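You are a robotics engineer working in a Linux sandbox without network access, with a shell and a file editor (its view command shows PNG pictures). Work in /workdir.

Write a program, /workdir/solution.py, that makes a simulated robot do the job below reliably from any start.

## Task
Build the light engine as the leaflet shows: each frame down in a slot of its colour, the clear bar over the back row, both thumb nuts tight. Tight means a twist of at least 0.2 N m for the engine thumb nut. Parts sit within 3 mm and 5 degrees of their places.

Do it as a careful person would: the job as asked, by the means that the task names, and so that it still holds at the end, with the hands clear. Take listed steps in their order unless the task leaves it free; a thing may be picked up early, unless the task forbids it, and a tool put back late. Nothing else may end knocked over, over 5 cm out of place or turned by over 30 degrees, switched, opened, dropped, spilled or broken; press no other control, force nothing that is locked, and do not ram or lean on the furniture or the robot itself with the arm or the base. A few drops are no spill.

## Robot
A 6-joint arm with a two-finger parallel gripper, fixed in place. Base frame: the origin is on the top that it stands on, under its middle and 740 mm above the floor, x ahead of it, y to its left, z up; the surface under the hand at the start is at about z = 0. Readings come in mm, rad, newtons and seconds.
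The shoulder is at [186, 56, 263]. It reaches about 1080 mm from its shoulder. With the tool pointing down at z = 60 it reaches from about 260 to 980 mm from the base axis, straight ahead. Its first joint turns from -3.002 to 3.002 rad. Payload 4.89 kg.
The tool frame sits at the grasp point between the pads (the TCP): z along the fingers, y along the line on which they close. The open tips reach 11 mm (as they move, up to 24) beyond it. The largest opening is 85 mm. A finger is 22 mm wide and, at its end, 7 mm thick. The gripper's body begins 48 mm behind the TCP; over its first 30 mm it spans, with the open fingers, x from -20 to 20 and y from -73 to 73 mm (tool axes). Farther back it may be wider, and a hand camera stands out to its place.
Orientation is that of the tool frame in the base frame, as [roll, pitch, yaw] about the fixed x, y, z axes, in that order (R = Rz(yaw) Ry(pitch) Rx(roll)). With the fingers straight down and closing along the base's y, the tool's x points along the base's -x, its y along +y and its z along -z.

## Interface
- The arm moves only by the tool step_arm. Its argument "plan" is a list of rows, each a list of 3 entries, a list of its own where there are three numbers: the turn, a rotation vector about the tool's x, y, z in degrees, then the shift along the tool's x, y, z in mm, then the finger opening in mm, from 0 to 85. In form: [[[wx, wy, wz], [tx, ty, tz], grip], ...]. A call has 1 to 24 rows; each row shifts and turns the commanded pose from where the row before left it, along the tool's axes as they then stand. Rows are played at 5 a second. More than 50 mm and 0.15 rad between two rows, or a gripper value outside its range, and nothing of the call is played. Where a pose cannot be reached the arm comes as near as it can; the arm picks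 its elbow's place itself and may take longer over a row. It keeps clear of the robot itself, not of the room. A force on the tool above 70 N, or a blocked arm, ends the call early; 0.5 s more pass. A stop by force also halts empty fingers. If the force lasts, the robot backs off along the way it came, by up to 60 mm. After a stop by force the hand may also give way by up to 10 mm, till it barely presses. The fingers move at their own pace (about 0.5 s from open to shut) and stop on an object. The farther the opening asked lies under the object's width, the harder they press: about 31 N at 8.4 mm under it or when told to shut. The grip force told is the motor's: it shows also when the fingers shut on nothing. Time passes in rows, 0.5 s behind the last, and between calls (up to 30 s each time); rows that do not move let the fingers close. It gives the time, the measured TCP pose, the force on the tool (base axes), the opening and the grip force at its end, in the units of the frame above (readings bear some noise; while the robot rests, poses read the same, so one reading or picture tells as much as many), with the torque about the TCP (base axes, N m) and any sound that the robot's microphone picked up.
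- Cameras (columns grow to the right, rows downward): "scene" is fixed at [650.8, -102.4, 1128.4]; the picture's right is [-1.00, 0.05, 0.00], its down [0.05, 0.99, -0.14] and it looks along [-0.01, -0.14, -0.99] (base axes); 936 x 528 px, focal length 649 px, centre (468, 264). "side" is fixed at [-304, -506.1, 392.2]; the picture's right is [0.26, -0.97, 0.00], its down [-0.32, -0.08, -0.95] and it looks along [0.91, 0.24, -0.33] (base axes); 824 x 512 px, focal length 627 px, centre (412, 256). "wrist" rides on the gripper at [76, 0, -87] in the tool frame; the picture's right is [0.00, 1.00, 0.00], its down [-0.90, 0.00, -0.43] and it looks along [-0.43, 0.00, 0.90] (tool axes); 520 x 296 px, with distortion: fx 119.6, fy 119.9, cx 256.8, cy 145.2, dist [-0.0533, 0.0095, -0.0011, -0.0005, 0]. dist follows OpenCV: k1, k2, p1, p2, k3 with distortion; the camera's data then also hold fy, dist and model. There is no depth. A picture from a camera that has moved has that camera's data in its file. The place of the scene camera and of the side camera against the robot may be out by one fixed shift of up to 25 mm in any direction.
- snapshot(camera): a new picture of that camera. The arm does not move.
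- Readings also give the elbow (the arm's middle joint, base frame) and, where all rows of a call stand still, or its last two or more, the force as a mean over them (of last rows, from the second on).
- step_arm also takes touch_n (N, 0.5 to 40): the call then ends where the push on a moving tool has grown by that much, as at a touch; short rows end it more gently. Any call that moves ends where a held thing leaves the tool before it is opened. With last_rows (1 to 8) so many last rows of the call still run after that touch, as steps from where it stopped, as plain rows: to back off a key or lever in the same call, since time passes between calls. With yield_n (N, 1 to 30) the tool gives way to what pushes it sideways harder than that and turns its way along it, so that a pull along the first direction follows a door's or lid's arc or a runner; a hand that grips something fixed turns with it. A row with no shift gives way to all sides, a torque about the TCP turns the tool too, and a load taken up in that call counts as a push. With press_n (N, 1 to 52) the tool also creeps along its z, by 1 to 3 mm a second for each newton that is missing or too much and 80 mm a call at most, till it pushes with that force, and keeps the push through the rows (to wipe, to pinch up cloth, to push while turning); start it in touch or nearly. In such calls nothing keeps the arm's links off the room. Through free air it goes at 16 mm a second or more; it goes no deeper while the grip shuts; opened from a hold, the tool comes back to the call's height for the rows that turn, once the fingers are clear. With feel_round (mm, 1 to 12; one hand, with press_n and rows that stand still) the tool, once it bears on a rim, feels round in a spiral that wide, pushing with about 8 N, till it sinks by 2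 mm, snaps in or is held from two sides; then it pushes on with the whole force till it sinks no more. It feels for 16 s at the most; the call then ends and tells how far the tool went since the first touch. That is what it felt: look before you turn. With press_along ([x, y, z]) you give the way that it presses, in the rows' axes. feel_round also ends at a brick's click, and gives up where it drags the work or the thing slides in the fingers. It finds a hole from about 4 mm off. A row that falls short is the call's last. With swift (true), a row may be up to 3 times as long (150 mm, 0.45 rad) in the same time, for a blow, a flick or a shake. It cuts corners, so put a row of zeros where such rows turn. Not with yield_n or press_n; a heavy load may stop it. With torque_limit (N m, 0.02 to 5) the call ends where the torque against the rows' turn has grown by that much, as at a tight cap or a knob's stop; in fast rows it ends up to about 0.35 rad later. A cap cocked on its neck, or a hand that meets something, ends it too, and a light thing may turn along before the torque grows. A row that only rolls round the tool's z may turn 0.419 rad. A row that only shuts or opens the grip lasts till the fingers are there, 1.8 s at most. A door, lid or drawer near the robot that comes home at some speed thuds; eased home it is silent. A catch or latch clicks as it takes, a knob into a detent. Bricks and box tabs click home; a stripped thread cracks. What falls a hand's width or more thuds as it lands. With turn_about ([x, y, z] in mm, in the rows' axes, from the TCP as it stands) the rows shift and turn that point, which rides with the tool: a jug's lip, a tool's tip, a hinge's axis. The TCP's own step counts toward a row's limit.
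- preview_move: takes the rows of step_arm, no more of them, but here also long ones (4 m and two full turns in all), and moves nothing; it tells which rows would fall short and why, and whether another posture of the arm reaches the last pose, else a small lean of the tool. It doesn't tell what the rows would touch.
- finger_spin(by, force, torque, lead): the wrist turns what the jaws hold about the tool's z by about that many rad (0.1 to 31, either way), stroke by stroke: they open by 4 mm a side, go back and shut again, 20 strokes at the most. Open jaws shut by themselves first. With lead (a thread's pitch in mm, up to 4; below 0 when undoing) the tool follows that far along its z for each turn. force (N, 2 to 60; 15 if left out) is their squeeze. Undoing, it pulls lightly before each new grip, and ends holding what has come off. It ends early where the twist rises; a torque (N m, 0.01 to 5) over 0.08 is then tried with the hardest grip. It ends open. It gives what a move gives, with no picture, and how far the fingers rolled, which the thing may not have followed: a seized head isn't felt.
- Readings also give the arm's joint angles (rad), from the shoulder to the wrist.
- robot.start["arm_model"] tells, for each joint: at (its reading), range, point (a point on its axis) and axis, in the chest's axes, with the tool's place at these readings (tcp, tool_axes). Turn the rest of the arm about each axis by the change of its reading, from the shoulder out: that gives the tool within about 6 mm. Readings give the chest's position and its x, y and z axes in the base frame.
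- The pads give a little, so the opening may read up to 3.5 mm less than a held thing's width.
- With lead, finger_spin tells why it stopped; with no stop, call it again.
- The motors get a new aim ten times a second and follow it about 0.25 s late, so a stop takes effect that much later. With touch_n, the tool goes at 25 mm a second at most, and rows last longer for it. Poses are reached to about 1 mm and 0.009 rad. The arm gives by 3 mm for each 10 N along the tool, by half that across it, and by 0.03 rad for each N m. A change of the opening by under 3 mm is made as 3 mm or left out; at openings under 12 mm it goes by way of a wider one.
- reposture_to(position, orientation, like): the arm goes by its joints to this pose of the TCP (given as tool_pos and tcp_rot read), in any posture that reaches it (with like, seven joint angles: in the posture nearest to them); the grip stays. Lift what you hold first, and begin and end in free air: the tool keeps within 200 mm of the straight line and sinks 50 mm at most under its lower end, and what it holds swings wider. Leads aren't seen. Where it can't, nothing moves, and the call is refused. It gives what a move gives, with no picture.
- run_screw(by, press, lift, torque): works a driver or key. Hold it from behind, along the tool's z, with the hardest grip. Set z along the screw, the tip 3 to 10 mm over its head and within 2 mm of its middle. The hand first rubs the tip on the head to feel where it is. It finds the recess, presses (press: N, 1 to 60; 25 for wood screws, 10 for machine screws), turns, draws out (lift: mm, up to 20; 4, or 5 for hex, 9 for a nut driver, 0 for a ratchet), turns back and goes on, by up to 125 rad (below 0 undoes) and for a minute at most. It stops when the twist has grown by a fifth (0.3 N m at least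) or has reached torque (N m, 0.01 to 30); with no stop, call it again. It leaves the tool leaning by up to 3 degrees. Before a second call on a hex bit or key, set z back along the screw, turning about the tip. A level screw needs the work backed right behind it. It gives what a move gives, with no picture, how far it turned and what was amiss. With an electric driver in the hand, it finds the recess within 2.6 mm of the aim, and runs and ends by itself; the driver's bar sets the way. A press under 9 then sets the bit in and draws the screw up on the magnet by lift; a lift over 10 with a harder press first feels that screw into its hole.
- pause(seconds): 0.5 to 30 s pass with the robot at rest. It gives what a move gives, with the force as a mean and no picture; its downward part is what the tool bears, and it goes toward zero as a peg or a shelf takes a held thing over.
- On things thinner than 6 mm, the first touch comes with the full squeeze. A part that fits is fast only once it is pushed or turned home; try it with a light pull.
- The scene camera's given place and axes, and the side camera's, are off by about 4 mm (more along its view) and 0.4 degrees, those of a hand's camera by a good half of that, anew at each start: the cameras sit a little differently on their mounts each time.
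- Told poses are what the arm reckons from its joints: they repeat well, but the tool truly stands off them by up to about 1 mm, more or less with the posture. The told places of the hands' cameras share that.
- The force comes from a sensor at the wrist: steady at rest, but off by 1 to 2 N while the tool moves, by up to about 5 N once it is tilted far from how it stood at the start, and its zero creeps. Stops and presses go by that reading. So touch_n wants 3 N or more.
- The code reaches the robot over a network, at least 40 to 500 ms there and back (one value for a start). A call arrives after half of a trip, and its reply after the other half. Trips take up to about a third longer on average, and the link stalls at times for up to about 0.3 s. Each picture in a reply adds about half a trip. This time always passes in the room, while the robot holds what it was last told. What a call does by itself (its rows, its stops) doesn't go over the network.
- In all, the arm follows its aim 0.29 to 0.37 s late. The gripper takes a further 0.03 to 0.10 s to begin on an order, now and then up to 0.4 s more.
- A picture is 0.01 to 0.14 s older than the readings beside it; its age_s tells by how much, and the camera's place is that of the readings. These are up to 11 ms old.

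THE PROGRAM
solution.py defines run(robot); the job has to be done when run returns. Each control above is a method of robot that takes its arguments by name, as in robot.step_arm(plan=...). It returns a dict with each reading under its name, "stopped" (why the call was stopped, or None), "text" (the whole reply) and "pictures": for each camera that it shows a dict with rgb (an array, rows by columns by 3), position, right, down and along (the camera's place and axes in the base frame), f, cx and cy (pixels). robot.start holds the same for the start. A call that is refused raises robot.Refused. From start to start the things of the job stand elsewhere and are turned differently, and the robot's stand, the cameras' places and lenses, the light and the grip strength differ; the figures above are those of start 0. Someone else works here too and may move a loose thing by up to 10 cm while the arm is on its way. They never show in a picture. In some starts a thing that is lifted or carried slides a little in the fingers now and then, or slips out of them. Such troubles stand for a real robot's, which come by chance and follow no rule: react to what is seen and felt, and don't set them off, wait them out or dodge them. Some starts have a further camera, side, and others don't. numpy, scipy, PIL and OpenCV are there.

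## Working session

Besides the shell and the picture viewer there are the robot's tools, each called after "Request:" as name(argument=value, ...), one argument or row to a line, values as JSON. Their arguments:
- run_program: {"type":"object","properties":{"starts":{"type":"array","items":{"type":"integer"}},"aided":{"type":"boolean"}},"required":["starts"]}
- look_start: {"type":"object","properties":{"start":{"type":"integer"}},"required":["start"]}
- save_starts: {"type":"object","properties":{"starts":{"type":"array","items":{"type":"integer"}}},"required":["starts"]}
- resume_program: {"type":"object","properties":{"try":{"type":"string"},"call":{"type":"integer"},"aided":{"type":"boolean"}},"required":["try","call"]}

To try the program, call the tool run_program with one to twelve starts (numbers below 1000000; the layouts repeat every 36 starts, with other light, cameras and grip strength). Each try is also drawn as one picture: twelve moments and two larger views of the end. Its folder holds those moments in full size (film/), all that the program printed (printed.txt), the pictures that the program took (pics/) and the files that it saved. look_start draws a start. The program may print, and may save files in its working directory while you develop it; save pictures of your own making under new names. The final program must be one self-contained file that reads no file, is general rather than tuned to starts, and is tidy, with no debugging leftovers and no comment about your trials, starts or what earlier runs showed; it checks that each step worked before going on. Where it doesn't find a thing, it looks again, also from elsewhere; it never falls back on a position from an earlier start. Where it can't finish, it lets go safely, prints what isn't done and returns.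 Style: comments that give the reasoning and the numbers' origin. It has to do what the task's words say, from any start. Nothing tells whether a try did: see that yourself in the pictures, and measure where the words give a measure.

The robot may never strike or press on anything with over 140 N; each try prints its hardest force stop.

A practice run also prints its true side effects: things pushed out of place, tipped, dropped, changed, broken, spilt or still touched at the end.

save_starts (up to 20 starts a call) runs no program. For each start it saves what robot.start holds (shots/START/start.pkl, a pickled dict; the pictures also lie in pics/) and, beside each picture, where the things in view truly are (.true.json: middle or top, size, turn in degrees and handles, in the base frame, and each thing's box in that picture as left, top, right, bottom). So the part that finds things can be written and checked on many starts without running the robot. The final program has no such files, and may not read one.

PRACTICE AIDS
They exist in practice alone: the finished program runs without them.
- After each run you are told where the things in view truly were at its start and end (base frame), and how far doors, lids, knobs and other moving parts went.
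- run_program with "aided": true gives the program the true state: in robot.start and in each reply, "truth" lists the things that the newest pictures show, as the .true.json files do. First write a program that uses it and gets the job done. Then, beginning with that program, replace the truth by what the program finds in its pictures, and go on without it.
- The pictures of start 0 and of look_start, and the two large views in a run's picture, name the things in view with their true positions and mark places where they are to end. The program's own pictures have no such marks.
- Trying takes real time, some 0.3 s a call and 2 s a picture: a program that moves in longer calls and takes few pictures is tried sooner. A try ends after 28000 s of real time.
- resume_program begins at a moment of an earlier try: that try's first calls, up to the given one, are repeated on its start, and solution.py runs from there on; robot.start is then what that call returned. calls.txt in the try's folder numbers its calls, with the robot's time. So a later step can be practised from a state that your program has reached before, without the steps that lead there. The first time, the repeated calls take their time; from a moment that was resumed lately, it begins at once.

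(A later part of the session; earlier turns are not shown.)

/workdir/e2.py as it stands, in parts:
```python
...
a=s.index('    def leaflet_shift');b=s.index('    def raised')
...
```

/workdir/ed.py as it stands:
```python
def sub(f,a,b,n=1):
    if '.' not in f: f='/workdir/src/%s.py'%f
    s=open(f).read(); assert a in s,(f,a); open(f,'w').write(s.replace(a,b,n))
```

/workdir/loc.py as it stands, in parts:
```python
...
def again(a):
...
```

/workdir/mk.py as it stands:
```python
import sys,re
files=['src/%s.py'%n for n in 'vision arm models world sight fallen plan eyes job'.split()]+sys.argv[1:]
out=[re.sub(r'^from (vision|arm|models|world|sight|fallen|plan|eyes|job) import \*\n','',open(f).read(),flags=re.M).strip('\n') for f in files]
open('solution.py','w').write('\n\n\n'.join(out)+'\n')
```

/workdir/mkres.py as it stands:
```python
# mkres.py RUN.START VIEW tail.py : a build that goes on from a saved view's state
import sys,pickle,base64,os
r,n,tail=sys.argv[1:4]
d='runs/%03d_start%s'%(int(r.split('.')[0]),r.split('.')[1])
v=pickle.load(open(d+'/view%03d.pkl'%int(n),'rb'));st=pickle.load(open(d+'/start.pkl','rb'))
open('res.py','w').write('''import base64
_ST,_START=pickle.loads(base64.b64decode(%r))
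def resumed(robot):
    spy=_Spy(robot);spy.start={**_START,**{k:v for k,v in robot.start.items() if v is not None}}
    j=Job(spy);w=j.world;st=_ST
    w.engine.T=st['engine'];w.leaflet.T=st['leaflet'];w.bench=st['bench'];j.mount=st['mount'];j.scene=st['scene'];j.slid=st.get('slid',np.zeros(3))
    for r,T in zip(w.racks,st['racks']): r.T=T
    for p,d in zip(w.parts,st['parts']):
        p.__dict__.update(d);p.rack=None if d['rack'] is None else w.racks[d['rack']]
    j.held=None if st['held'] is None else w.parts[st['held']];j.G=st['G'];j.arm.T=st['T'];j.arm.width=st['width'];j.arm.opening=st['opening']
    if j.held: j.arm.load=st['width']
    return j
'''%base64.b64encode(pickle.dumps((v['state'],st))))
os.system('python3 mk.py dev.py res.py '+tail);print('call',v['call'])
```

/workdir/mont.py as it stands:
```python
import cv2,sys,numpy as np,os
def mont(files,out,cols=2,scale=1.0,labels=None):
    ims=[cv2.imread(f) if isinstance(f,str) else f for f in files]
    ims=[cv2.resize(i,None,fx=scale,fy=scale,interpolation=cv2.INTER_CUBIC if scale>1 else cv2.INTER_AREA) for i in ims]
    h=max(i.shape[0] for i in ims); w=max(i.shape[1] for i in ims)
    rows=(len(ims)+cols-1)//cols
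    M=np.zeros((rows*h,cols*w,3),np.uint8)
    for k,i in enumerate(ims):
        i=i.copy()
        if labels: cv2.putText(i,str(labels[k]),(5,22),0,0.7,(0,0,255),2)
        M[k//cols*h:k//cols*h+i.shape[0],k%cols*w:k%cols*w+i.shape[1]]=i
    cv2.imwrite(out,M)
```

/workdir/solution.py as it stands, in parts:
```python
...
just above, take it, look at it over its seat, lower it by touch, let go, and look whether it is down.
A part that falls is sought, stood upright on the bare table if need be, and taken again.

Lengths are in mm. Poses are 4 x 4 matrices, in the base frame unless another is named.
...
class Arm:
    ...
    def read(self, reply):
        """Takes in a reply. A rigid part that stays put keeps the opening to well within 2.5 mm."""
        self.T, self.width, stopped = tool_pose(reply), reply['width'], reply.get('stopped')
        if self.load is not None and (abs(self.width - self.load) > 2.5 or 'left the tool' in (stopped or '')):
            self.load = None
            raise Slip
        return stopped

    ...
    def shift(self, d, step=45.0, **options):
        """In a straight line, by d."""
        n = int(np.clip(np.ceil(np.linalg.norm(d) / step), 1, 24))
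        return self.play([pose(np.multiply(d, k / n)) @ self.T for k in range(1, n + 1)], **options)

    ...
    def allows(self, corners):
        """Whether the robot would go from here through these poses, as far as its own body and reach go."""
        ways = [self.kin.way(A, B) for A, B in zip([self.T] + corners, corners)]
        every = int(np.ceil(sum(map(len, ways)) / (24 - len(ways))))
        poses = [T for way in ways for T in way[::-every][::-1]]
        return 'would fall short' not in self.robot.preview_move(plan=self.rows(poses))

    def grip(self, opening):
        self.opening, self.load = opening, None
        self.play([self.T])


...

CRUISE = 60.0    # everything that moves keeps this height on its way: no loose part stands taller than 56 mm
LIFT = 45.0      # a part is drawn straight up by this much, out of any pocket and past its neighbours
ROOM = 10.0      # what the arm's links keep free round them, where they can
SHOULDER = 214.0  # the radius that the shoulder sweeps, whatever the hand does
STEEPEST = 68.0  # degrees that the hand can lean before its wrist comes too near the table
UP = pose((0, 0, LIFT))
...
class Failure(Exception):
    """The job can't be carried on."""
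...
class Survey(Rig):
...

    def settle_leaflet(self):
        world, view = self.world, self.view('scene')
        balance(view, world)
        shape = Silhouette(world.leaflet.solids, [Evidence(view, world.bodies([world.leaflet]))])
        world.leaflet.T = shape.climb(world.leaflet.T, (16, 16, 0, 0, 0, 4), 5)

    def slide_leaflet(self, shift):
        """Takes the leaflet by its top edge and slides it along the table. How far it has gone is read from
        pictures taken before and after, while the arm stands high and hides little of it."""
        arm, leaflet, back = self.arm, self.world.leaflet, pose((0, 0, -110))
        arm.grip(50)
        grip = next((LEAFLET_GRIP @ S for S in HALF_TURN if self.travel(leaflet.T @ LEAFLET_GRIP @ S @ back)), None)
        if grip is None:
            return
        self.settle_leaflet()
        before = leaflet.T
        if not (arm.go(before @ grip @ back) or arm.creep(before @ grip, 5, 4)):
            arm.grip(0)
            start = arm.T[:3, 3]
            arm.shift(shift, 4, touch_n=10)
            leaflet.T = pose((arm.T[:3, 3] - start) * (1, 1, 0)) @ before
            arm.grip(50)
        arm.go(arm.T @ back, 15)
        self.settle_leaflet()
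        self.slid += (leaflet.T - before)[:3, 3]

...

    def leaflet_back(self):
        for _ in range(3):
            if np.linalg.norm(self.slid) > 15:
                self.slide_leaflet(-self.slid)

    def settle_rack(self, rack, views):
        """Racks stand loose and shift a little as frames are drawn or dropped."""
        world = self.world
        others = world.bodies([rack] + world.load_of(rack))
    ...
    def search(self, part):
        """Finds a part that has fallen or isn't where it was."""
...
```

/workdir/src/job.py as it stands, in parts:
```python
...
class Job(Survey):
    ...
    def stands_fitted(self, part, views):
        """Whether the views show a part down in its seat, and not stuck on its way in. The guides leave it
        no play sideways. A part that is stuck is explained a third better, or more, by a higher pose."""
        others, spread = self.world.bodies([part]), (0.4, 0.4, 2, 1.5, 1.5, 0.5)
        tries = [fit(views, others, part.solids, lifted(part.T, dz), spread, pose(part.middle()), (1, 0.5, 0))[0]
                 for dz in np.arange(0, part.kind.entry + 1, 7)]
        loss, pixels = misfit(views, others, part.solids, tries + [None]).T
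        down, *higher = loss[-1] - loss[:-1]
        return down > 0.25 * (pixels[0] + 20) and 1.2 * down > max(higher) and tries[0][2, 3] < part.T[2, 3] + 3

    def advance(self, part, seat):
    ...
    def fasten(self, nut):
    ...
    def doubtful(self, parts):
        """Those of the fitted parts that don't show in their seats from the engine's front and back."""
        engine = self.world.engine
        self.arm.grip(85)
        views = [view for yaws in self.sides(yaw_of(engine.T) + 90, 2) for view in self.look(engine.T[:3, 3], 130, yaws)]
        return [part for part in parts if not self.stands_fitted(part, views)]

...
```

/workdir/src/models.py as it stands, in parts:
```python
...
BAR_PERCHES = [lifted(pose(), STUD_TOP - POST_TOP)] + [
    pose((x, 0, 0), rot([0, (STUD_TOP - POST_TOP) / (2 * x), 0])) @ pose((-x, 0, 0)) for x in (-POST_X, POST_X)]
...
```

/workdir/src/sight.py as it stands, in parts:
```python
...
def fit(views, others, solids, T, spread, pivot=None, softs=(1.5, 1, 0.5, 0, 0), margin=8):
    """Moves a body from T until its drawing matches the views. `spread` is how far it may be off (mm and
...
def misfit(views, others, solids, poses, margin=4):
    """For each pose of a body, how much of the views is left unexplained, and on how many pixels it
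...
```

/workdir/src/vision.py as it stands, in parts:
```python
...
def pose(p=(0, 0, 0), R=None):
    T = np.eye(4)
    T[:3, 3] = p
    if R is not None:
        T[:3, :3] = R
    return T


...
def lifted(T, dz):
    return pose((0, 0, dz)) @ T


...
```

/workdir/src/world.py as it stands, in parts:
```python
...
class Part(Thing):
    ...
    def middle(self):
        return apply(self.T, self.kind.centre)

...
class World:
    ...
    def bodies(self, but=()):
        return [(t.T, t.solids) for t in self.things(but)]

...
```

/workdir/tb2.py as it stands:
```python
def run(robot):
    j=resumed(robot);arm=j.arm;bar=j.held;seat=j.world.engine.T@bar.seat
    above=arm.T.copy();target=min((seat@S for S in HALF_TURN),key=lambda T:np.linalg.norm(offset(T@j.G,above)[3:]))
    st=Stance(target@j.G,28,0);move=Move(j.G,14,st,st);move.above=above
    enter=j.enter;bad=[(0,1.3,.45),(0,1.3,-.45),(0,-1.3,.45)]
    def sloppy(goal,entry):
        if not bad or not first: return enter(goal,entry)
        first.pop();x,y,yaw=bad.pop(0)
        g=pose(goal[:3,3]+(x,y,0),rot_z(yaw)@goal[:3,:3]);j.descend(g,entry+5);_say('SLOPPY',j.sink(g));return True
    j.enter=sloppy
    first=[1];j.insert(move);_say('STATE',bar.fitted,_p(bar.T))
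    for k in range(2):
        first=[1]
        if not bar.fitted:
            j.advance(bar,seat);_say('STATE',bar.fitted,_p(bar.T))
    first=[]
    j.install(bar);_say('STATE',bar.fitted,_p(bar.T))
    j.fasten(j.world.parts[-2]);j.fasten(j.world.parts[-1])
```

```bash
cd /workdir && cat > e3.py <<'E'
from ed import sub
sub('job','''        no play sideways. A part that is stuck is explained a third better, or more, by a higher pose."""
        others, spread = self.world.bodies([part]), (0.4, 0.4, 2, 1.5, 1.5, 0.5)
        tries = [fit(views, others, part.solids, lifted(part.T, dz), spread, pose(part.middle()), (1, 0.5, 0))[0]
                 for dz in np.arange(0, part.kind.entry + 1, 7)]
        loss, pixels = misfit(views, others, part.solids, tries + [None]).T
        down, *higher = loss[-1] - loss[:-1]
        return down > 0.25 * (pixels[0] + 20) and 1.2 * down > max(higher) and tries[0][2, 3] < part.T[2, 3] + 3
''','''        no play sideways. A part that is stuck is explained a third better, or more, by a higher pose; the
        clear bar only by a tenth."""
        others, spread = self.world.bodies([part]), (0.4, 0.4, 2, 1.5, 1.5, 0.5)
        if part.name == 'bar':
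            stuck, favour = [part.T @ P for P in BAR_PERCHES], 1.0
        else:
            stuck, favour = [lifted(part.T, dz) for dz in np.arange(7, part.kind.entry + 1, 7)], 1.2
        tries = [fit(views, others, part.solids, T, spread, pose(part.middle()), (1, 0.5, 0))[0] for T in [part.T] + stuck]
        loss, pixels = misfit(views, others, part.solids, tries + [None]).T
        down, *higher = loss[-1] - loss[:-1]
        return down > 0.25 * (pixels[0] + 20) and favour * down > max(higher) and tries[0][2, 3] < part.T[2, 3] + 3
''')
sub('tb2.py','''    j.fasten(j.world.parts[-2]);j.fasten(j.world.parts[-1])
''','''    j.doubtful([bar])
''')
sub('tb2.py','''    j=resumed(robot);''','''    pickle.dump(_START,open('start.pkl','wb'));j=resumed(robot);''')
E
python3 e3.py; python3 mkres.py 34.43 100 tb2.py
```

```text
call 680
```

Request:
resume_program(
  try="034_start43",
  call=680,
)

```text
start 43: the program ran to its end; ended at 1186 s after 114 calls; force stops 0; side effects: none; picture: runs/039_start43/film.png
truly, at the start (base frame, mm): relay lens middle [855.0, -212.0, 26.0], turned -170.0 degrees; red picture panel middle [861.0, -247.0, 31.0], turned -170.0 degrees; fold mirror middle [867.0, -283.0, 26.0], turned -170.0 degrees; purple dichroic mirror middle [873.0, -318.0, 26.0], turned -170.0 degrees; fold mirror middle [879.0, -354.0, 26.0], turned -170.0 degrees; relay lens middle [885.0, -389.0, 26.0], turned -170.0 degrees; green picture panel middle [891.0, -425.0, 31.0], turned -170.0 degrees; lens array middle [286.0, -216.0, 26.0], turned -165.0 degrees; fold mirror middle [296.0, -250.0, 26.0], turned -165.0 degrees; blue picture panel middle [305.0, -285.0, 31.0], turned -165.0 degrees; polarising plate middle [315.0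, -320.0, 26.0], turned -165.0 degrees; yellow dichroic mirror middle [324.0, -355.0, 26.0], turned -165.0 degrees; lens array middle [334.0, -389.0, 26.0], turned -165.0 degrees; condenser lens middle [343.0, -424.0, 26.0], turned -165.0 degrees; combining prism middle [864.0, -137.0, 17.0], turned -145.0 degrees; flanged zoom lens middle [159.0, -400.0, 24.0], turned -107.0 degrees
truly, at the end (base frame, mm): relay lens middle [690.0, -457.0, 32.0], turned 90.0 degrees; red picture panel middle [686.0, -380.0, 37.0], turned 89.0 degrees; fold mirror middle [576.0, -380.0, 32.0], turned -135.0 degrees; purple dichroic mirror middle [652.0, -456.0, 32.0], turned -135.0 degrees; fold mirror middle [728.0, -380.0, 32.0], turned 135.0 degrees; relay lens middle [728.0, -418.0, 32.0], turned 180.0 degrees; green picture panel middle [652.0, -414.0, 37.0], turned 180.0 degrees; lens array middle [462.0, -457.0, 32.0], turned -90.0 degrees; fold mirror middle [728.0, -457.0, 32.0], turned -135.0 degrees; blue picture panel middle [618.0, -381.0, 37.0], turned -90.0 degrees; polarising plate middle [514.0, -457.0, 32.0], turned -90.0 degrees; yellow dichroic mirror middle [576.0, -456.0, 32.0], turned -135.0 degrees; lens array middle [488.0, -456.0, 32.0], turned -89.0 degrees; condenser lens middle [540.0, -456.0, 32.0], turned -90.0 degrees; combining prism middle [652.0, -380.0, 29.0], turned -180.0 degrees; flanged zoom lens middle [652.0, -316.0, 36.0], turned -180.0 degrees
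```

```bash
cd /workdir && grep -v VIEW runs/039_start43/log.txt | grep -v -E '#[0-9]+ step  rows' | cut -c1-170 | head -150
```

```text
> insert Move(w14 (598.7 -456.6 82.5 y-180.0 u179.9) o28 -> (598.7 -456.6 82.5 y-180.0 u179.9) o28 engine)
  > aim Move(w14 (598.7 -456.6 82.5 y-180.0 u179.9) o28 -> (598.7 -456.6 82.5 y-180.0 u179.9) o28 engine) True True
  < aim (599.3 -457.5 84.6 y-179.7 u179.2) [3.1s]
  = aim-nominal [ 0.6 -1.   2.1] [-0.   0.7  0.3]
  #4 step to6 rows1 t972 (598.8 -456.2 107.9 y-179.1 u179.4) F [-0.2  0.  -0.2] w14.0    
  > sink (599.3 -456.2 84.6 y-179.2 u179.2)
    #5 step to8 rows20 t974 (599.5 -456.8 99.6 y-179.1 u179.7) F [-0.8  0.1  1. ] w14.0 STOP  10: TOUCH by as much as was asked; the    
    #6 step to8 rows15 t976 (598.8 -456.2 99.3 y-179.2 u179.8) F [-0.8  0.2  0.9] w14.0 STOP  4: TOUCH by as much as was asked; the c   
  < sink 14.72 [0.0s]
SLOPPY 14.718973419137711
  > stands_fitted <bar (598.8 -456.6 52.5 y-180.0 u0.0)> [View]
  < stands_fitted False [0.7s]
  > relocate <bar (598.8 -456.6 52.5 y-180.0 u0.0)> [ 598.8 -456.6   63. ]
    > examine <bar None> [ 598.8 -456.6   63. ]
      = presence (597.2 -455.7 62.2 y-179.4 u3.2) 0.66
    < examine True [28.5s]
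  < relocate None [28.5s]
< insert True [32.4s]
STATE False (597.2 -455.7 62.2 y-179.4 u3.2)
> advance <bar (597.2 -455.7 62.2 y-179.4 u3.2)> (598.8 -456.6 52.5 y-180.0 u0.0)
  > choose <bar (597.2 -455.7 62.2 y-179.4 u3.2)> (598.8 -456.6 52.5 y-180.0 u0.0)
  < choose Move(w14 (595.5 -455.8 92.5 y0.6 u176.8) o28 -> (598.8 -456.6 82.8 y0.0 u180.0) o28 engine) [0.8s]
  > inspect <bar (597.2 -455.7 62.2 y-179.4 u3.2)> Move(w14 (595.5 -455.8 92.5 y0.6 u176.8) o28 -> (598.8 -456.6 82.8 y0.0 u180.0) o28 engine)
    > refresh View [ 596.7 -455.7   72.7]
    < refresh None [0.0s]
    = presence (598.6 -455.2 62.2 y-179.4 u3.2) 0.34
  < inspect True [0.3s]
  > choose <bar (598.6 -455.2 62.2 y-179.4 u3.2)> (598.8 -456.6 52.5 y-180.0 u0.0)
  < choose Move(w14 (596.8 -455.2 92.5 y0.6 u176.8) o28 -> (598.8 -456.6 82.8 y0.0 u180.0) o28 engine) [0.5s]
  > pick <bar (598.6 -455.2 62.2 y-179.4 u3.2)> Move(w14 (596.8 -455.2 92.5 y0.6 u176.8) o28 -> (598.8 -456.6 82.8 y0.0 u180.0) o28 engine)
    #30 step to5 rows12 t1028 (597.4 -455.3 91.6 y0.6 u176.6) F [0.  0.  0.6] w28.1    
    #32 step to15 rows23 t1034 (597.2 -454.6 138.0 y0.6 u176.6) F [ 0.  -0.3 -0.9] w14.0    
  < pick True [0.0s]
  > insert Move(w14 (596.8 -455.2 92.5 y0.6 u176.8) o28 -> (598.8 -456.6 82.8 y0.0 u180.0) o28 engine)
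    > aim Move(w14 (596.8 -455.2 92.5 y0.6 u176.8) o28 -> (598.8 -456.6 82.8 y0.0 u180.0) o28 engine) True True
    < aim (600.1 -456.7 85.0 y-0.1 u179.5) [1.0s]
    = aim-nominal [ 0.8 -0.1  3. ] [ 0.1 -0.3 -0.1]
    #37 step to6 rows1 t1038 (599.9 -455.2 108.6 y-0.5 u179.7) F [ 0.   0.  -0.2] w14.0    
    > sink (600.1 -455.4 85.0 y-0.6 u179.5)
      #38 step to8 rows20 t1042 (599.7 -455.5 91.9 y-0.5 u179.6) F [-0.1  0.   2. ] w14.0 STOP  15: TOUCH by as much as was asked; the    
      #39 step to8 rows9 t1043 (600.4 -455.4 91.6 y-0.5 u179.7) F [0.8 0.1 1.6] w14.0 STOP  5: TOUCH by as much as was asked; the c   
    < sink 6.55 [0.0s]
SLOPPY 6.554143843519171
    > stands_fitted <bar (598.8 -456.6 52.5 y-180.0 u0.0)> [View]
    < stands_fitted False [0.7s]
    > relocate <bar (598.8 -456.6 52.5 y-180.0 u0.0)> [ 598.8 -456.6   63. ]
      > examine <bar None> [ 598.8 -456.6   63. ]
        = presence (603.2 -455.6 62.1 y179.6 u3.2) 0.84
      < examine True [25.7s]
    < relocate None [25.7s]
  < insert True [27.4s]
< advance None [29.0s]
STATE False (603.2 -455.6 62.1 y179.6 u3.2)
> advance <bar (603.2 -455.6 62.1 y179.6 u3.2)> (598.8 -456.6 52.5 y-180.0 u0.0)
  > choose <bar (603.2 -455.6 62.1 y179.6 u3.2)> (598.8 -456.6 52.5 y-180.0 u0.0)
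  < choose Move(w14 (604.9 -455.6 92.4 y179.6 u176.8) o28 -> (598.8 -456.6 82.8 y-180.0 u180.0) o28 engine) [0.6s]
  > inspect <bar (603.2 -455.6 62.1 y179.6 u3.2)> Move(w14 (604.9 -455.6 92.4 y179.6 u176.8) o28 -> (598.8 -456.6 82.8 y-180.0 u180.0) o28 engine)
    > refresh View [ 603.8 -455.6   72.6]
    < refresh None [0.0s]
    = presence (602.3 -455.9 62.1 y179.4 u3.2) 0.47
  < inspect True [0.3s]
  > choose <bar (602.3 -455.9 62.1 y179.4 u3.2)> (598.8 -456.6 52.5 y-180.0 u0.0)
  < choose Move(w14 (604.0 -456.0 92.4 y179.4 u176.8) o28 -> (598.8 -456.6 82.8 y-180.0 u180.0) o28 engine) [0.4s]
  > pick <bar (602.3 -455.9 62.1 y179.4 u3.2)> Move(w14 (604.0 -456.0 92.4 y179.4 u176.8) o28 -> (598.8 -456.6 82.8 y-180.0 u180.0) o28 engine)
    #61 step to5 rows12 t1090 (604.7 -454.7 92.4 y179.8 u177.1) F [ 0.  -0.1  0.5] w28.1    
    #63 step to15 rows23 t1096 (604.7 -454.9 139.1 y179.8 u177.1) F [ 0.1  0.5 -0.8] w14.0    
  < pick True [0.0s]
  > insert Move(w14 (604.0 -456.0 92.4 y179.4 u176.8) o28 -> (598.8 -456.6 82.8 y-180.0 u180.0) o28 engine)
    > aim Move(w14 (604.0 -456.0 92.4 y179.4 u176.8) o28 -> (598.8 -456.6 82.8 y-180.0 u180.0) o28 engine) True True
    < aim (600.5 -457.3 84.6 y-179.8 u178.8) [0.9s]
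    = aim-nominal [ 1.1 -0.8  2.3] [0.1 1.5 0.2]
    #68 step to6 rows1 t1100 (601.1 -458.8 108.3 y-179.3 u178.7) F [ 0.   0.2 -0.6] w14.0    
    > sink (600.5 -458.6 84.6 y-179.4 u178.8)
      #69 step to8 rows20 t1102 (601.5 -458.7 100.0 y-179.3 u179.1) F [ 4.1 -0.4 -1.1] w14.0 STOP  10: TOUCH by as much as was asked; the    
      #70 step to8 rows15 t1104 (601.8 -458.4 96.5 y-179.3 u178.5) F [ 4.8 -1.   0.1] w14.0 STOP  6: TOUCH by as much as was asked; the c   
      #71 step to8 rows12 t1105 (601.7 -458.3 96.1 y-179.4 u178.5) F [ 4.3 -1.5  0.2] w14.0 STOP  4: TOUCH by as much as was asked; the c   
    < sink 11.48 [0.0s]
SLOPPY 11.480633059681153
    > stands_fitted <bar (598.8 -456.6 52.5 y-180.0 u0.0)> [View]
    < stands_fitted False [0.8s]
    > relocate <bar (598.8 -456.6 52.5 y-180.0 u0.0)> [ 598.8 -456.6   63. ]
      > examine <bar None> [ 598.8 -456.6   63. ]
        = presence (596.6 -459.0 62.9 y-179.1 u3.2) 0.84
      < examine True [23.2s]
    < relocate None [23.2s]
  < insert True [24.9s]
< advance None [26.2s]
STATE False (596.6 -459.0 62.9 y-179.1 u3.2)
> install <bar (596.6 -459.0 62.9 y-179.1 u3.2)>
  > advance <bar (596.6 -459.0 62.9 y-179.1 u3.2)> (598.8 -456.6 52.5 y-180.0 u0.0)
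    > choose <bar (596.6 -459.0 62.9 y-179.1 u3.2)> (598.8 -456.6 52.5 y-180.0 u0.0)
    < choose Move(w14 (598.3 -459.0 93.2 y0.9 u176.8) o28 -> (598.8 -456.6 82.8 y0.0 u180.0) o28 engine) [0.5s]
    > inspect <bar (596.6 -459.0 62.9 y-179.1 u3.2)> Move(w14 (598.3 -459.0 93.2 y0.9 u176.8) o28 -> (598.8 -456.6 82.8 y0.0 u180.0) o28 engine)
      > refresh View [ 597.1 -459.    73.4]
      < refresh None [0.0s]
      = presence (597.9 -459.1 62.9 y-179.5 u3.2) 0.32
    < inspect True [0.3s]
    > choose <bar (597.9 -459.1 62.9 y-179.5 u3.2)> (598.8 -456.6 52.5 y-180.0 u0.0)
    < choose Move(w14 (599.6 -459.1 93.2 y0.5 u176.8) o28 -> (598.8 -456.6 82.8 y0.0 u180.0) o28 engine) [0.4s]
    > pick <bar (597.9 -459.1 62.9 y-179.5 u3.2)> Move(w14 (599.6 -459.1 93.2 y0.5 u176.8) o28 -> (598.8 -456.6 82.8 y0.0 u180.0) o28 engine)
      #95 step to5 rows12 t1152 (599.7 -459.2 92.6 y0.6 u177.0) F [0.  0.4 0.5] w28.1    
      #97 step to15 rows23 t1158 (599.9 -458.9 139.0 y0.7 u176.6) F [ 0.1  0.  -0.8] w14.0    
    < pick True [0.0s]
    > insert Move(w14 (599.6 -459.1 93.2 y0.5 u176.8) o28 -> (598.8 -456.6 82.8 y0.0 u180.0) o28 engine)
      > aim Move(w14 (599.6 -459.1 93.2 y0.5 u176.8) o28 -> (598.8 -456.6 82.8 y0.0 u180.0) o28 engine) True True
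      < aim (600.3 -456.8 85.3 y-0.1 u179.9) [0.8s]
      = aim-nominal [ 1.3 -0.2  2.8] [ 0.1 -0.1 -0.2]
      > enter (600.3 -456.8 85.3 y-0.1 u179.9) 18.50
        #102 step to6 rows1 t1162 (600.3 -456.7 109.6 y0.0 u179.6) F [-0.3 -0.5 -0.4] w14.0    
        > sink (600.3 -456.8 85.3 y-0.1 u179.9)
          #103 step to8 rows21 t1167 (599.8 -456.9 84.1 y0.0 u179.6) F [0.2 0.1 1.4] w14.0 STOP  21: TOUCH by as much as was asked; the    
        < sink -1.25 [0.0s]
      < enter True [0.0s]
      > stands_fitted <bar (598.8 -456.6 52.5 y-180.0 u0.0)> [View]
      < stands_fitted True [0.7s]
    < insert True [1.6s]
  < advance None [2.8s]
< install None [2.8s]
STATE True (598.8 -456.6 52.5 y-180.0 u0.0)
> doubtful [<bar (598.8 -456.6 52.5 y-180.0 u0.0)>]
  > stands_fitted <bar (598.8 -456.6 52.5 y-180.0 u0.0)> [View View]
  < stands_fitted True [1.2s]
< doubtful [] [1.9s]
```

```bash
cd /workdir && cat > e4.py <<'E'
from ed import sub
sub('eyes','''            arm.grip(0)
            start = arm.T[:3, 3]
            arm.shift(shift, 4, touch_n=10)
            leaflet.T = pose((arm.T[:3, 3] - start) * (1, 1, 0)) @ before
            arm.grip(50)
''','''            arm.grip(0)
            start = arm.T[:3, 3]
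            # The board reads 3 mm between the pads, and slides under about 2 N.
            if arm.width > 1:
                arm.shift(shift, 4, touch_n=10)
            leaflet.T = pose((arm.T[:3, 3] - start) * (1, 1, 0)) @ before
            arm.grip(50)
''')
sub('eyes','''    def leaflet_back(self):
        for _ in range(3):
            if np.linalg.norm(self.slid) > 15:
                self.slide_leaflet(-self.slid)
''','''    def leaflet_back(self):
        """Puts the leaflet where it stood, well within the 50 mm that the task allows."""
        for _ in range(3):
            if np.linalg.norm(self.slid) > 15:
                self.slide_leaflet(-self.slid)
        if np.linalg.norm(self.slid) > 40:
            raise Failure('the leaflet cannot be put back')
''')
sub('eyes','''    def settle_leaflet(self):
''','''    def settle_leaflet(self):
        """By its outline alone, since the edges of its print would mislead a fit that starts far off."""
''')
sub('vision','''A part that falls is sought, stood upright on the bare table if need be, and taken again.
''','''A part that falls is sought, stood upright on the bare table if need be, and taken again. A leaflet
that stands in the way of the arm's shoulder is slid aside for the job, and put back at the end.
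''')
sub('plan','''CRUISE = 60.0    # everything''','''CRUISE = 60.0     # everything''')
sub('plan','''LIFT = 45.0      #''','''LIFT = 45.0       #''')
sub('plan','''ROOM = 10.0      #''','''ROOM = 10.0       #''')
sub('plan','''STEEPEST = 68.0  #''','''STEEPEST = 68.0   #''')
sub('plan','''# the radius that the shoulder sweeps, whatever the hand does''','''# the radius that the shoulder's far rim sweeps, whatever the hand does''')
E
python3 e4.py && python3 mk.py && cp solution.py old/final_b.py && rm -rf old/src_b && cp -r src old/src_b && python3 - <<'E'
import ast,re,collections
s=open('/workdir/solution.py').read();t=ast.parse(s)
names=collections.Counter(re.findall(r'[A-Za-z_]\w*',s))
for n in ast.walk(t):
    if isinstance(n,(ast.FunctionDef,ast.ClassDef)) and names[n.name]<2: print('unused',n.name)
    if isinstance(n,ast.Name) and isinstance(n.ctx,ast.Store) and names[n.id]<2: print('unused var',n.id)
    if isinstance(n,ast.Attribute) and isinstance(n.ctx,ast.Store) and names[n.attr]<2: print('unused attr',n.attr)
print(len(s.splitlines()),max(map(len,s.splitlines())))
print([l for l in s.splitlines() if re.search(r'\b(trial|debug|start \d|run \d|pickle|open\()',l)])
E
python3 -m pyflakes solution.py 2>&1 | head; python3 -c "import solution"
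```

```text
2295 136
[]
python3.13: No module named pyflakes
```

Request:
run_program(
  starts=[126,68,106,79,73],
)

```text
start 126: the program ran to its end; ended at 1376 s after 693 calls; force stops 0; side effects: none; picture: runs/040_start126/film.png
truly, at the start (base frame, mm): relay lens middle [255.0, -408.0, 26.0], turned -3.0 degrees; red picture panel middle [257.0, -372.0, 31.0], turned -3.0 degrees; fold mirror middle [259.0, -336.0, 26.0], turned -3.0 degrees; purple dichroic mirror middle [261.0, -300.0, 26.0], turned -3.0 degrees; fold mirror middle [262.0, -264.0, 26.0], turned -3.0 degrees; relay lens middle [264.0, -229.0, 26.0], turned -3.0 degrees; green picture panel middle [266.0, -193.0, 31.0], turned -3.0 degrees; lens array middle [754.0, -377.0, 26.0], turned -2.0 degrees; fold mirror middle [755.0, -341.0, 26.0], turned -2.0 degrees; blue picture panel middle [756.0, -305.0, 31.0], turned -2.0 degrees; polarising plate middle [757.0, -269.0, 26.0], turned -2.0 degrees; yellow dichroic mirror middle [758.0, -233.0, 26.0], turned -2.0 degrees; lens array middle [760.0, -197.0, 26.0], turned -2.0 degrees; condenser lens middle [761.0, -161.0, 26.0], turned -2.0 degrees; combining prism middle [191.0, -300.0, 17.0], turned 83.0 degrees; flanged zoom lens middle [982.0, -274.0, 24.0], turned -173.0 degrees
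truly, at the end (base frame, mm): relay lens middle [371.0, -232.0, 32.0], turned 0.0 degrees; red picture panel middle [413.0, -270.0, 37.0], turned 90.0 degrees; fold mirror middle [371.0, -270.0, 32.0], turned -46.0 degrees; purple dichroic mirror middle [447.0, -193.0, 32.0], turned 45.0 degrees; fold mirror middle [523.0, -270.0, 32.0], turned 45.0 degrees; relay lens middle [409.0, -194.0, 32.0], turned 90.0 degrees; green picture panel middle [447.0, -236.0, 37.0], turned 0.0 degrees; lens array middle [611.0, -194.0, 32.0], turned 90.0 degrees; fold mirror middle [371.0, -194.0, 32.0], turned 45.0 degrees; blue picture panel middle [481.0, -270.0, 37.0], turned -90.0 degrees; polarising plate middle [585.0, -194.0, 32.0], turned -90.0 degrees; yellow dichroic mirror middle [523.0, -194.0, 32.0], turned 45.0 degrees; lens array middle [637.0, -194.0, 32.0], turned -90.0 degrees; condenser lens middle [559.0, -193.0, 32.0], turned -90.0 degrees; combining prism middle [447.0, -270.0, 29.0], turned 90.0 degrees; flanged zoom lens middle [447.0, -334.0, 36.0], turned 0.0 degrees
The brown part has slipped from the fingers and is sought.
The lens part has slipped from the fingers and is sought.
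Done: every part is in its place and both thumb nuts are tight.

start 68: the program ran to its end; ended at 1620 s after 933 calls; force stops 0; side effects: none; picture: runs/040_start68/film.png
truly, at the start (base frame, mm): relay lens middle [200.0, -385.0, 26.0], turned -5.0 degrees; red picture panel middle [203.0, -349.0, 31.0], turned -5.0 degrees; fold mirror middle [206.0, -313.0, 26.0], turned -5.0 degrees; purple dichroic mirror middle [208.0, -277.0, 26.0], turned -5.0 degrees; fold mirror middle [211.0, -242.0, 26.0], turned -5.0 degrees; relay lens middle [214.0, -206.0, 26.0], turned -5.0 degrees; green picture panel middle [217.0, -170.0, 31.0], turned -5.0 degrees; lens array middle [700.0, -460.0, 26.0], turned -9.0 degrees; fold mirror middle [706.0, -424.0, 26.0], turned -9.0 degrees; blue picture panel middle [711.0, -389.0, 31.0], turned -9.0 degrees; polarising plate middle [717.0, -353.0, 26.0], turned -9.0 degrees; yellow dichroic mirror middle [722.0, -318.0, 26.0], turned -9.0 degrees; lens array middle [728.0, -282.0, 26.0], turned -9.0 degrees; condenser lens middle [733.0, -246.0, 26.0], turned -9.0 degrees; combining prism middle [187.0, -463.0, 17.0], turned -148.0 degrees; flanged zoom lens middle [868.0, -264.0, 24.0], turned 86.0 degrees
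truly, at the end (base frame, mm): relay lens middle [322.0, -232.0, 32.0], turned 1.0 degrees; red picture panel middle [364.0, -270.0, 37.0], turned 90.0 degrees; fold mirror middle [322.0, -270.0, 32.0], turned -46.0 degrees; purple dichroic mirror middle [398.0, -194.0, 32.0], turned 46.0 degrees; fold mirror middle [474.0, -270.0, 32.0], turned 45.0 degrees; relay lens middle [360.0, -194.0, 32.0], turned 90.0 degrees; green picture panel middle [398.0, -236.0, 37.0], turned 0.0 degrees; lens array middle [588.0, -194.0, 32.0], turned 90.0 degrees; fold mirror middle [322.0, -194.0, 32.0], turned 45.0 degrees; blue picture panel middle [432.0, -270.0, 37.0], turned -90.0 degrees; polarising plate middle [536.0, -194.0, 32.0], turned -90.0 degrees; yellow dichroic mirror middle [474.0, -194.0, 32.0], turned 45.0 degrees; lens array middle [562.0, -194.0, 32.0], turned -89.0 degrees; condenser lens middle [510.0, -194.0, 32.0], turned -90.0 degrees; combining prism middle [398.0, -270.0, 29.0], turned -90.0 degrees; flanged zoom lens middle [865.0, -264.0, 24.0], turned 86.0 degrees
Not done, as the fan part does not go into its place; not fitted: fan, lens, bar, nut, nut; thumb nuts tight: 0 of 2.

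start 106: the program ran to its end; ended at 1349 s after 583 calls; force stops 0; side effects: none; picture: runs/040_start106/film.png
truly, at the start (base frame, mm): relay lens middle [255.0, -408.0, 26.0], turned 0.0 degrees; red picture panel middle [255.0, -372.0, 31.0], turned 0.0 degrees; fold mirror middle [255.0, -336.0, 26.0], turned 0.0 degrees; purple dichroic mirror middle [255.0, -300.0, 26.0], turned 0.0 degrees; fold mirror middle [255.0, -264.0, 26.0], turned 0.0 degrees; relay lens middle [255.0, -228.0, 26.0], turned 0.0 degrees; green picture panel middle [255.0, -192.0, 31.0], turned 0.0 degrees; lens array middle [747.0, -473.0, 26.0], turned 4.0 degrees; fold mirror middle [744.0, -438.0, 26.0], turned 4.0 degrees; blue picture panel middle [742.0, -402.0, 31.0], turned 4.0 degrees; polarising plate middle [740.0, -366.0, 26.0], turned 4.0 degrees; yellow dichroic mirror middle [737.0, -330.0, 26.0], turned 4.0 degrees; lens array middle [735.0, -294.0, 26.0], turned 4.0 degrees; condenser lens middle [732.0, -258.0, 26.0], turned 4.0 degrees; combining prism middle [99.0, -364.0, 17.0], turned 30.0 degrees; flanged zoom lens middle [777.0, -124.0, 24.0], turned -114.0 degrees
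truly, at the end (base frame, mm): relay lens middle [372.0, -232.0, 32.0], turned 0.0 degrees; red picture panel middle [414.0, -270.0, 37.0], turned 90.0 degrees; fold mirror middle [372.0, -270.0, 32.0], turned -45.0 degrees; purple dichroic mirror middle [448.0, -194.0, 32.0], turned 45.0 degrees; fold mirror middle [524.0, -270.0, 32.0], turned 45.0 degrees; relay lens middle [410.0, -194.0, 32.0], turned 90.0 degrees; green picture panel middle [448.0, -236.0, 37.0], turned 0.0 degrees; lens array middle [638.0, -194.0, 32.0], turned 90.0 degrees; fold mirror middle [372.0, -194.0, 32.0], turned 45.0 degrees; blue picture panel middle [482.0, -270.0, 37.0], turned -90.0 degrees; polarising plate middle [586.0, -194.0, 32.0], turned 90.0 degrees; yellow dichroic mirror middle [524.0, -194.0, 32.0], turned 45.0 degrees; lens array middle [612.0, -194.0, 32.0], turned 90.0 degrees; condenser lens middle [560.0, -194.0, 32.0], turned -90.0 degrees; combining prism middle [448.0, -270.0, 29.0], turned 90.0 degrees; flanged zoom lens middle [449.0, -334.0, 36.0], turned 1.0 degrees
Done: every part is in its place and both thumb nuts are tight.

start 79: the program ran to its end; ended at 1123 s after 562 calls; force stops 0; side effects: none; picture: runs/040_start79/film.png
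truly, at the start (base frame, mm): relay lens middle [855.0, -211.0, 26.0], turned -170.0 degrees; red picture panel middle [861.0, -247.0, 31.0], turned -170.0 degrees; fold mirror middle [867.0, -282.0, 26.0], turned -170.0 degrees; purple dichroic mirror middle [874.0, -318.0, 26.0], turned -170.0 degrees; fold mirror middle [880.0, -353.0, 26.0], turned -170.0 degrees; relay lens middle [886.0, -389.0, 26.0], turned -170.0 degrees; green picture panel middle [892.0, -424.0, 31.0], turned -170.0 degrees; lens array middle [286.0, -216.0, 26.0], turned -165.0 degrees; fold mirror middle [296.0, -250.0, 26.0], turned -165.0 degrees; blue picture panel middle [305.0, -285.0, 31.0], turned -165.0 degrees; polarising plate middle [315.0, -320.0, 26.0], turned -165.0 degrees; yellow dichroic mirror middle [324.0, -354.0, 26.0], turned -165.0 degrees; lens array middle [334.0, -389.0, 26.0], turned -165.0 degrees; condenser lens middle [343.0, -424.0, 26.0], turned -165.0 degrees; combining prism middle [864.0, -137.0, 17.0], turned -145.0 degrees; flanged zoom lens middle [159.0, -400.0, 24.0], turned -107.0 degrees
truly, at the end (base frame, mm): relay lens middle [690.0, -456.0, 32.0], turned 90.0 degrees; red picture panel middle [686.0, -380.0, 37.0], turned 90.0 degrees; fold mirror middle [576.0, -380.0, 32.0], turned -135.0 degrees; purple dichroic mirror middle [652.0, -456.0, 32.0], turned -135.0 degrees; fold mirror middle [728.0, -380.0, 32.0], turned 135.0 degrees; relay lens middle [728.0, -418.0, 32.0], turned -180.0 degrees; green picture panel middle [652.0, -414.0, 37.0], turned 0.0 degrees; lens array middle [462.0, -456.0, 32.0], turned -90.0 degrees; fold mirror middle [728.0, -456.0, 32.0], turned -135.0 degrees; blue picture panel middle [618.0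, -380.0, 37.0], turned -90.0 degrees; polarising plate middle [514.0, -456.0, 32.0], turned -90.0 degrees; yellow dichroic mirror middle [576.0, -456.0, 32.0], turned -135.0 degrees; lens array middle [488.0, -456.0, 32.0], turned -90.0 degrees; condenser lens middle [540.0, -456.0, 32.0], turned -90.0 degrees; combining prism middle [652.0, -380.0, 29.0], turned 180.0 degrees; flanged zoom lens middle [652.0, -316.0, 36.0], turned 180.0 degrees
Done: every part is in its place and both thumb nuts are tight.

start 73: the program ran to its end; ended at 1267 s after 643 calls; force stops 0; side effects: none; picture: runs/040_start73/film.png
truly, at the start (base frame, mm): relay lens middle [331.0, -393.0, 26.0], turned -2.0 degrees; red picture panel middle [332.0, -357.0, 31.0], turned -2.0 degrees; fold mirror middle [334.0, -321.0, 26.0], turned -2.0 degrees; purple dichroic mirror middle [335.0, -285.0, 26.0], turned -2.0 degrees; fold mirror middle [337.0, -249.0, 26.0], turned -2.0 degrees; relay lens middle [339.0, -213.0, 26.0], turned -2.0 degrees; green picture panel middle [340.0, -177.0, 31.0], turned -2.0 degrees; lens array middle [851.0, -322.0, 26.0], turned -17.0 degrees; fold mirror middle [861.0, -288.0, 26.0], turned -17.0 degrees; blue picture panel middle [872.0, -253.0, 31.0], turned -17.0 degrees; polarising plate middle [883.0, -219.0, 26.0], turned -17.0 degrees; yellow dichroic mirror middle [894.0, -185.0, 26.0], turned -17.0 degrees; lens array middle [904.0, -150.0, 26.0], turned -17.0 degrees; condenser lens middle [915.0, -116.0, 26.0], turned -17.0 degrees; combining prism middle [132.0, -241.0, 17.0], turned 76.0 degrees; flanged zoom lens middle [1029.0, -71.0, 24.0], turned -134.0 degrees
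truly, at the end (base frame, mm): relay lens middle [472.0, -131.0, 32.0], turned 0.0 degrees; red picture panel middle [514.0, -169.0, 37.0], turned 90.0 degrees; fold mirror middle [472.0, -170.0, 32.0], turned -46.0 degrees; purple dichroic mirror middle [547.0, -93.0, 32.0], turned 45.0 degrees; fold mirror middle [624.0, -169.0, 32.0], turned 45.0 degrees; relay lens middle [510.0, -93.0, 32.0], turned 90.0 degrees; green picture panel middle [548.0, -136.0, 37.0], turned 0.0 degrees; lens array middle [737.0, -93.0, 32.0], turned -90.0 degrees; fold mirror middle [472.0, -94.0, 32.0], turned 45.0 degrees; blue picture panel middle [581.0, -170.0, 37.0], turned -90.0 degrees; polarising plate middle [685.0, -93.0, 32.0], turned -90.0 degrees; yellow dichroic mirror middle [624.0, -93.0, 32.0], turned 45.0 degrees; lens array middle [711.0, -93.0, 32.0], turned -90.0 degrees; condenser lens middle [659.0, -93.0, 32.0], turned -90.0 degrees; combining prism middle [548.0, -169.0, 29.0], turned -180.0 degrees; flanged zoom lens middle [547.0, -234.0, 36.0], turned 0.0 degrees
Done: every part is in its place and both thumb nuts are tight.
```

```bash
cd /workdir; ls runs/040_start68 runs/040_start68/film; ls runs/040_start68/pics | wc -l; ls runs/040_start68/pics | tail -150 | grep png | tr '\n' ' '; head -3 runs/040_start68/calls.txt | cut -c1-200; wc -l runs/040_start68/calls.txt
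```

```text
runs/040_start68:
calls.txt
film
film.png
pics
printed.txt
solution.py

runs/040_start68/film:
00_0s.png
01_46s.png
02_96s.png
03_141s.png
04_277s.png
05_430s.png
06_592s.png
07_734s.png
08_1012s.png
09_1256s.png
10_1604s.png
11_1620s.png
302
479_wrist.png 488_wrist.png 493_wrist.png 500_wrist.png 507_wrist.png 511_wrist.png 516_wrist.png 528_wrist.png 534_wrist.png 539_wrist.png 548_wrist.png 559_wrist.png 564_wrist.png 571_wrist.png 579_wrist.png 589_wrist.png 595_wrist.png 600_wrist.png 608_wrist.png 620_wrist.png 626_wrist.png 631_wrist.png 638_wrist.png 648_wrist.png 653_wrist.png 658_wrist.png 667_wrist.png 670_wrist.png 676_wrist.png 687_wrist.png 692_wrist.png 697_wrist.png 707_wrist.png 716_wrist.png 721_wrist.png 726_wrist.png 736_wrist.png 741_wrist.png 746_wrist.png 757_wrist.png 762_wrist.png 768_wrist.png 777_wrist.png 782_wrist.png 787_wrist.png 793_wrist.png 802_wrist.png 812_wrist.png 818_wrist.png 823_wrist.png 826_wrist.png 832_wrist.png 840_wrist.png 846_wrist.png 851_wrist.png 858_wrist.png 866_wrist.png 872_wrist.png 877_wrist.png 886_wrist.png 897_wrist.png 902_wrist.png 908_wrist.png 917_wrist.png 928_wrist.png 934_wrist.png 939_wrist.png 947_wrist.png 951_wrist.png 956_wrist.png 968_wrist.png 974_wrist.png 979_wrist.png 986_scene.png 993_scene.png 1 0.2 s snapshot
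2 2.8 s preview_move
3 5.7 s step_arm
933 runs/040_start68/calls.txt
```

View /workdir/runs/040_start68/film.png

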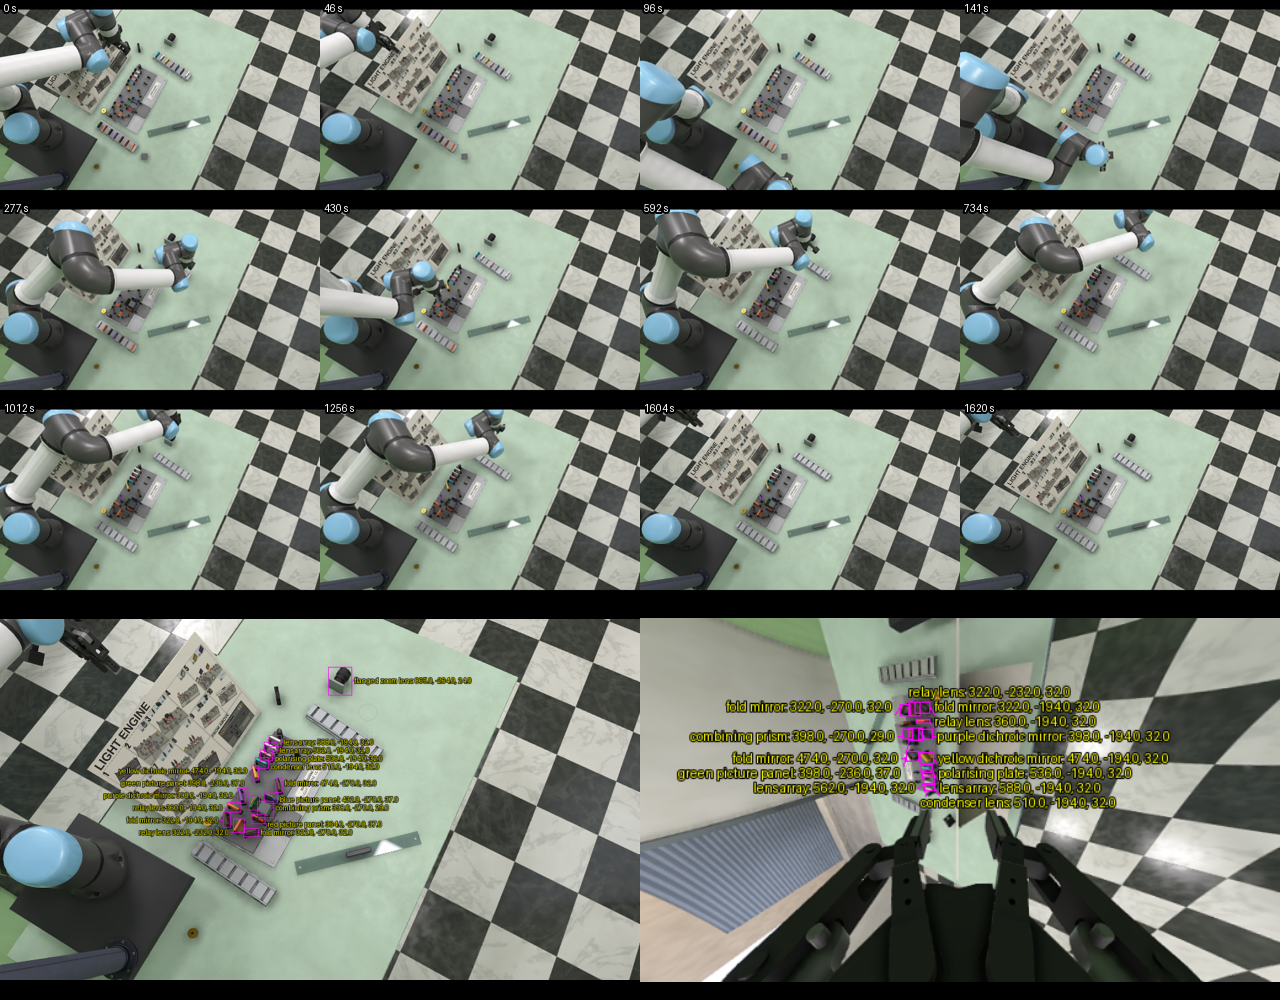

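```bash
cd /workdir && awk '$2>700 && $2<900' runs/040_start68/calls.txt | awk '{printf "%s:%s:%s ",$1,$2,substr($4,1,4)}'; echo; cat > u18.py <<'E'
import glob,cv2,sys,re
from mont import mont
fs=sorted(glob.glob('runs/040_start68/pics/*.png'),key=lambda f:int(re.search(r'(\d+)_\w+.png',f).group(1)))
fs=[f for f in fs if int(sys.argv[1])<=int(re.search(r'(\d+)_\w+.png',f).group(1))<=int(sys.argv[2])]
ims=[]
for f in fs[:16]:
    im=cv2.resize(cv2.imread(f),(520,296));cv2.putText(im,f.split('/')[-1],(5,20),0,.6,(0,0,255),2);ims.append(im)
mont(ims,'v/a.png',4,1)
E
python3 u18.py 425 545
```

```text
456:708.1:prev 457:708.4:prev 458:709.4:step 459:709.8:prev 460:710.9:step 461:712.4:step 462:712.6:snap 463:713.3:prev 464:715.0:step 465:716.0:step 466:716.3:snap 467:717.0:prev 468:718.1:step 469:723.8:step 470:724.9:step 471:725.2:snap 472:734.3:prev 473:734.6:prev 474:734.9:prev 475:736.0:step 476:737.5:step 477:738.5:step 478:740.3:step 479:742.0:step 480:742.4:prev 481:743.9:step 482:744.2:snap 483:744.9:prev 484:746.0:step 485:751.7:step 486:753.9:step 487:755.0:step 488:755.2:snap 489:755.9:prev 490:756.9:step 491:761.1:step 492:762.2:step 493:762.4:snap 494:776.0:prev 495:776.3:prev 496:777.4:step 497:777.8:prev 498:778.8:step 499:781.5:step 500:782.5:step 501:782.8:snap 502:791.0:prev 503:791.2:prev 504:791.6:prev 505:792.6:step 506:793.7:step 507:795.4:step 508:797.1:step 509:797.5:prev 510:799.7:step 511:800.7:step 512:801.0:snap 513:801.7:prev 514:802.8:step 515:806.8:step 516:807.9:step 517:808.2:snap 518:808.9:prev 519:810.0:step 520:815.7:step 521:817.1:step 522:818.2:step 523:818.4:snap 524:831.9:prev 525:832.1:prev 526:833.2:step 527:833.5:prev 528:834.6:step 529:837.2:step 530:838.3:step 531:838.6:snap 532:846.7:prev 533:846.9:prev 534:847.2:prev 535:848.3:step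 536:849.4:step 537:851.3:step 538:853.0:step 539:853.4:prev 540:855.0:step 541:855.3:snap 542:855.9:prev 543:857.0:step 544:861.1:step 545:862.2:step 546:862.5:snap 547:863.1:prev 548:864.2:step 549:868.4:step 550:869.5:step 551:869.7:snap 552:883.1:prev 553:883.4:prev 554:884.4:step 555:884.8:prev 556:886.0:step 557:888.8:step 558:889.9:step 559:890.1:snap 560:898.0:prev 561:898.3:prev 562:898.6:prev 563:899.7:step 
```

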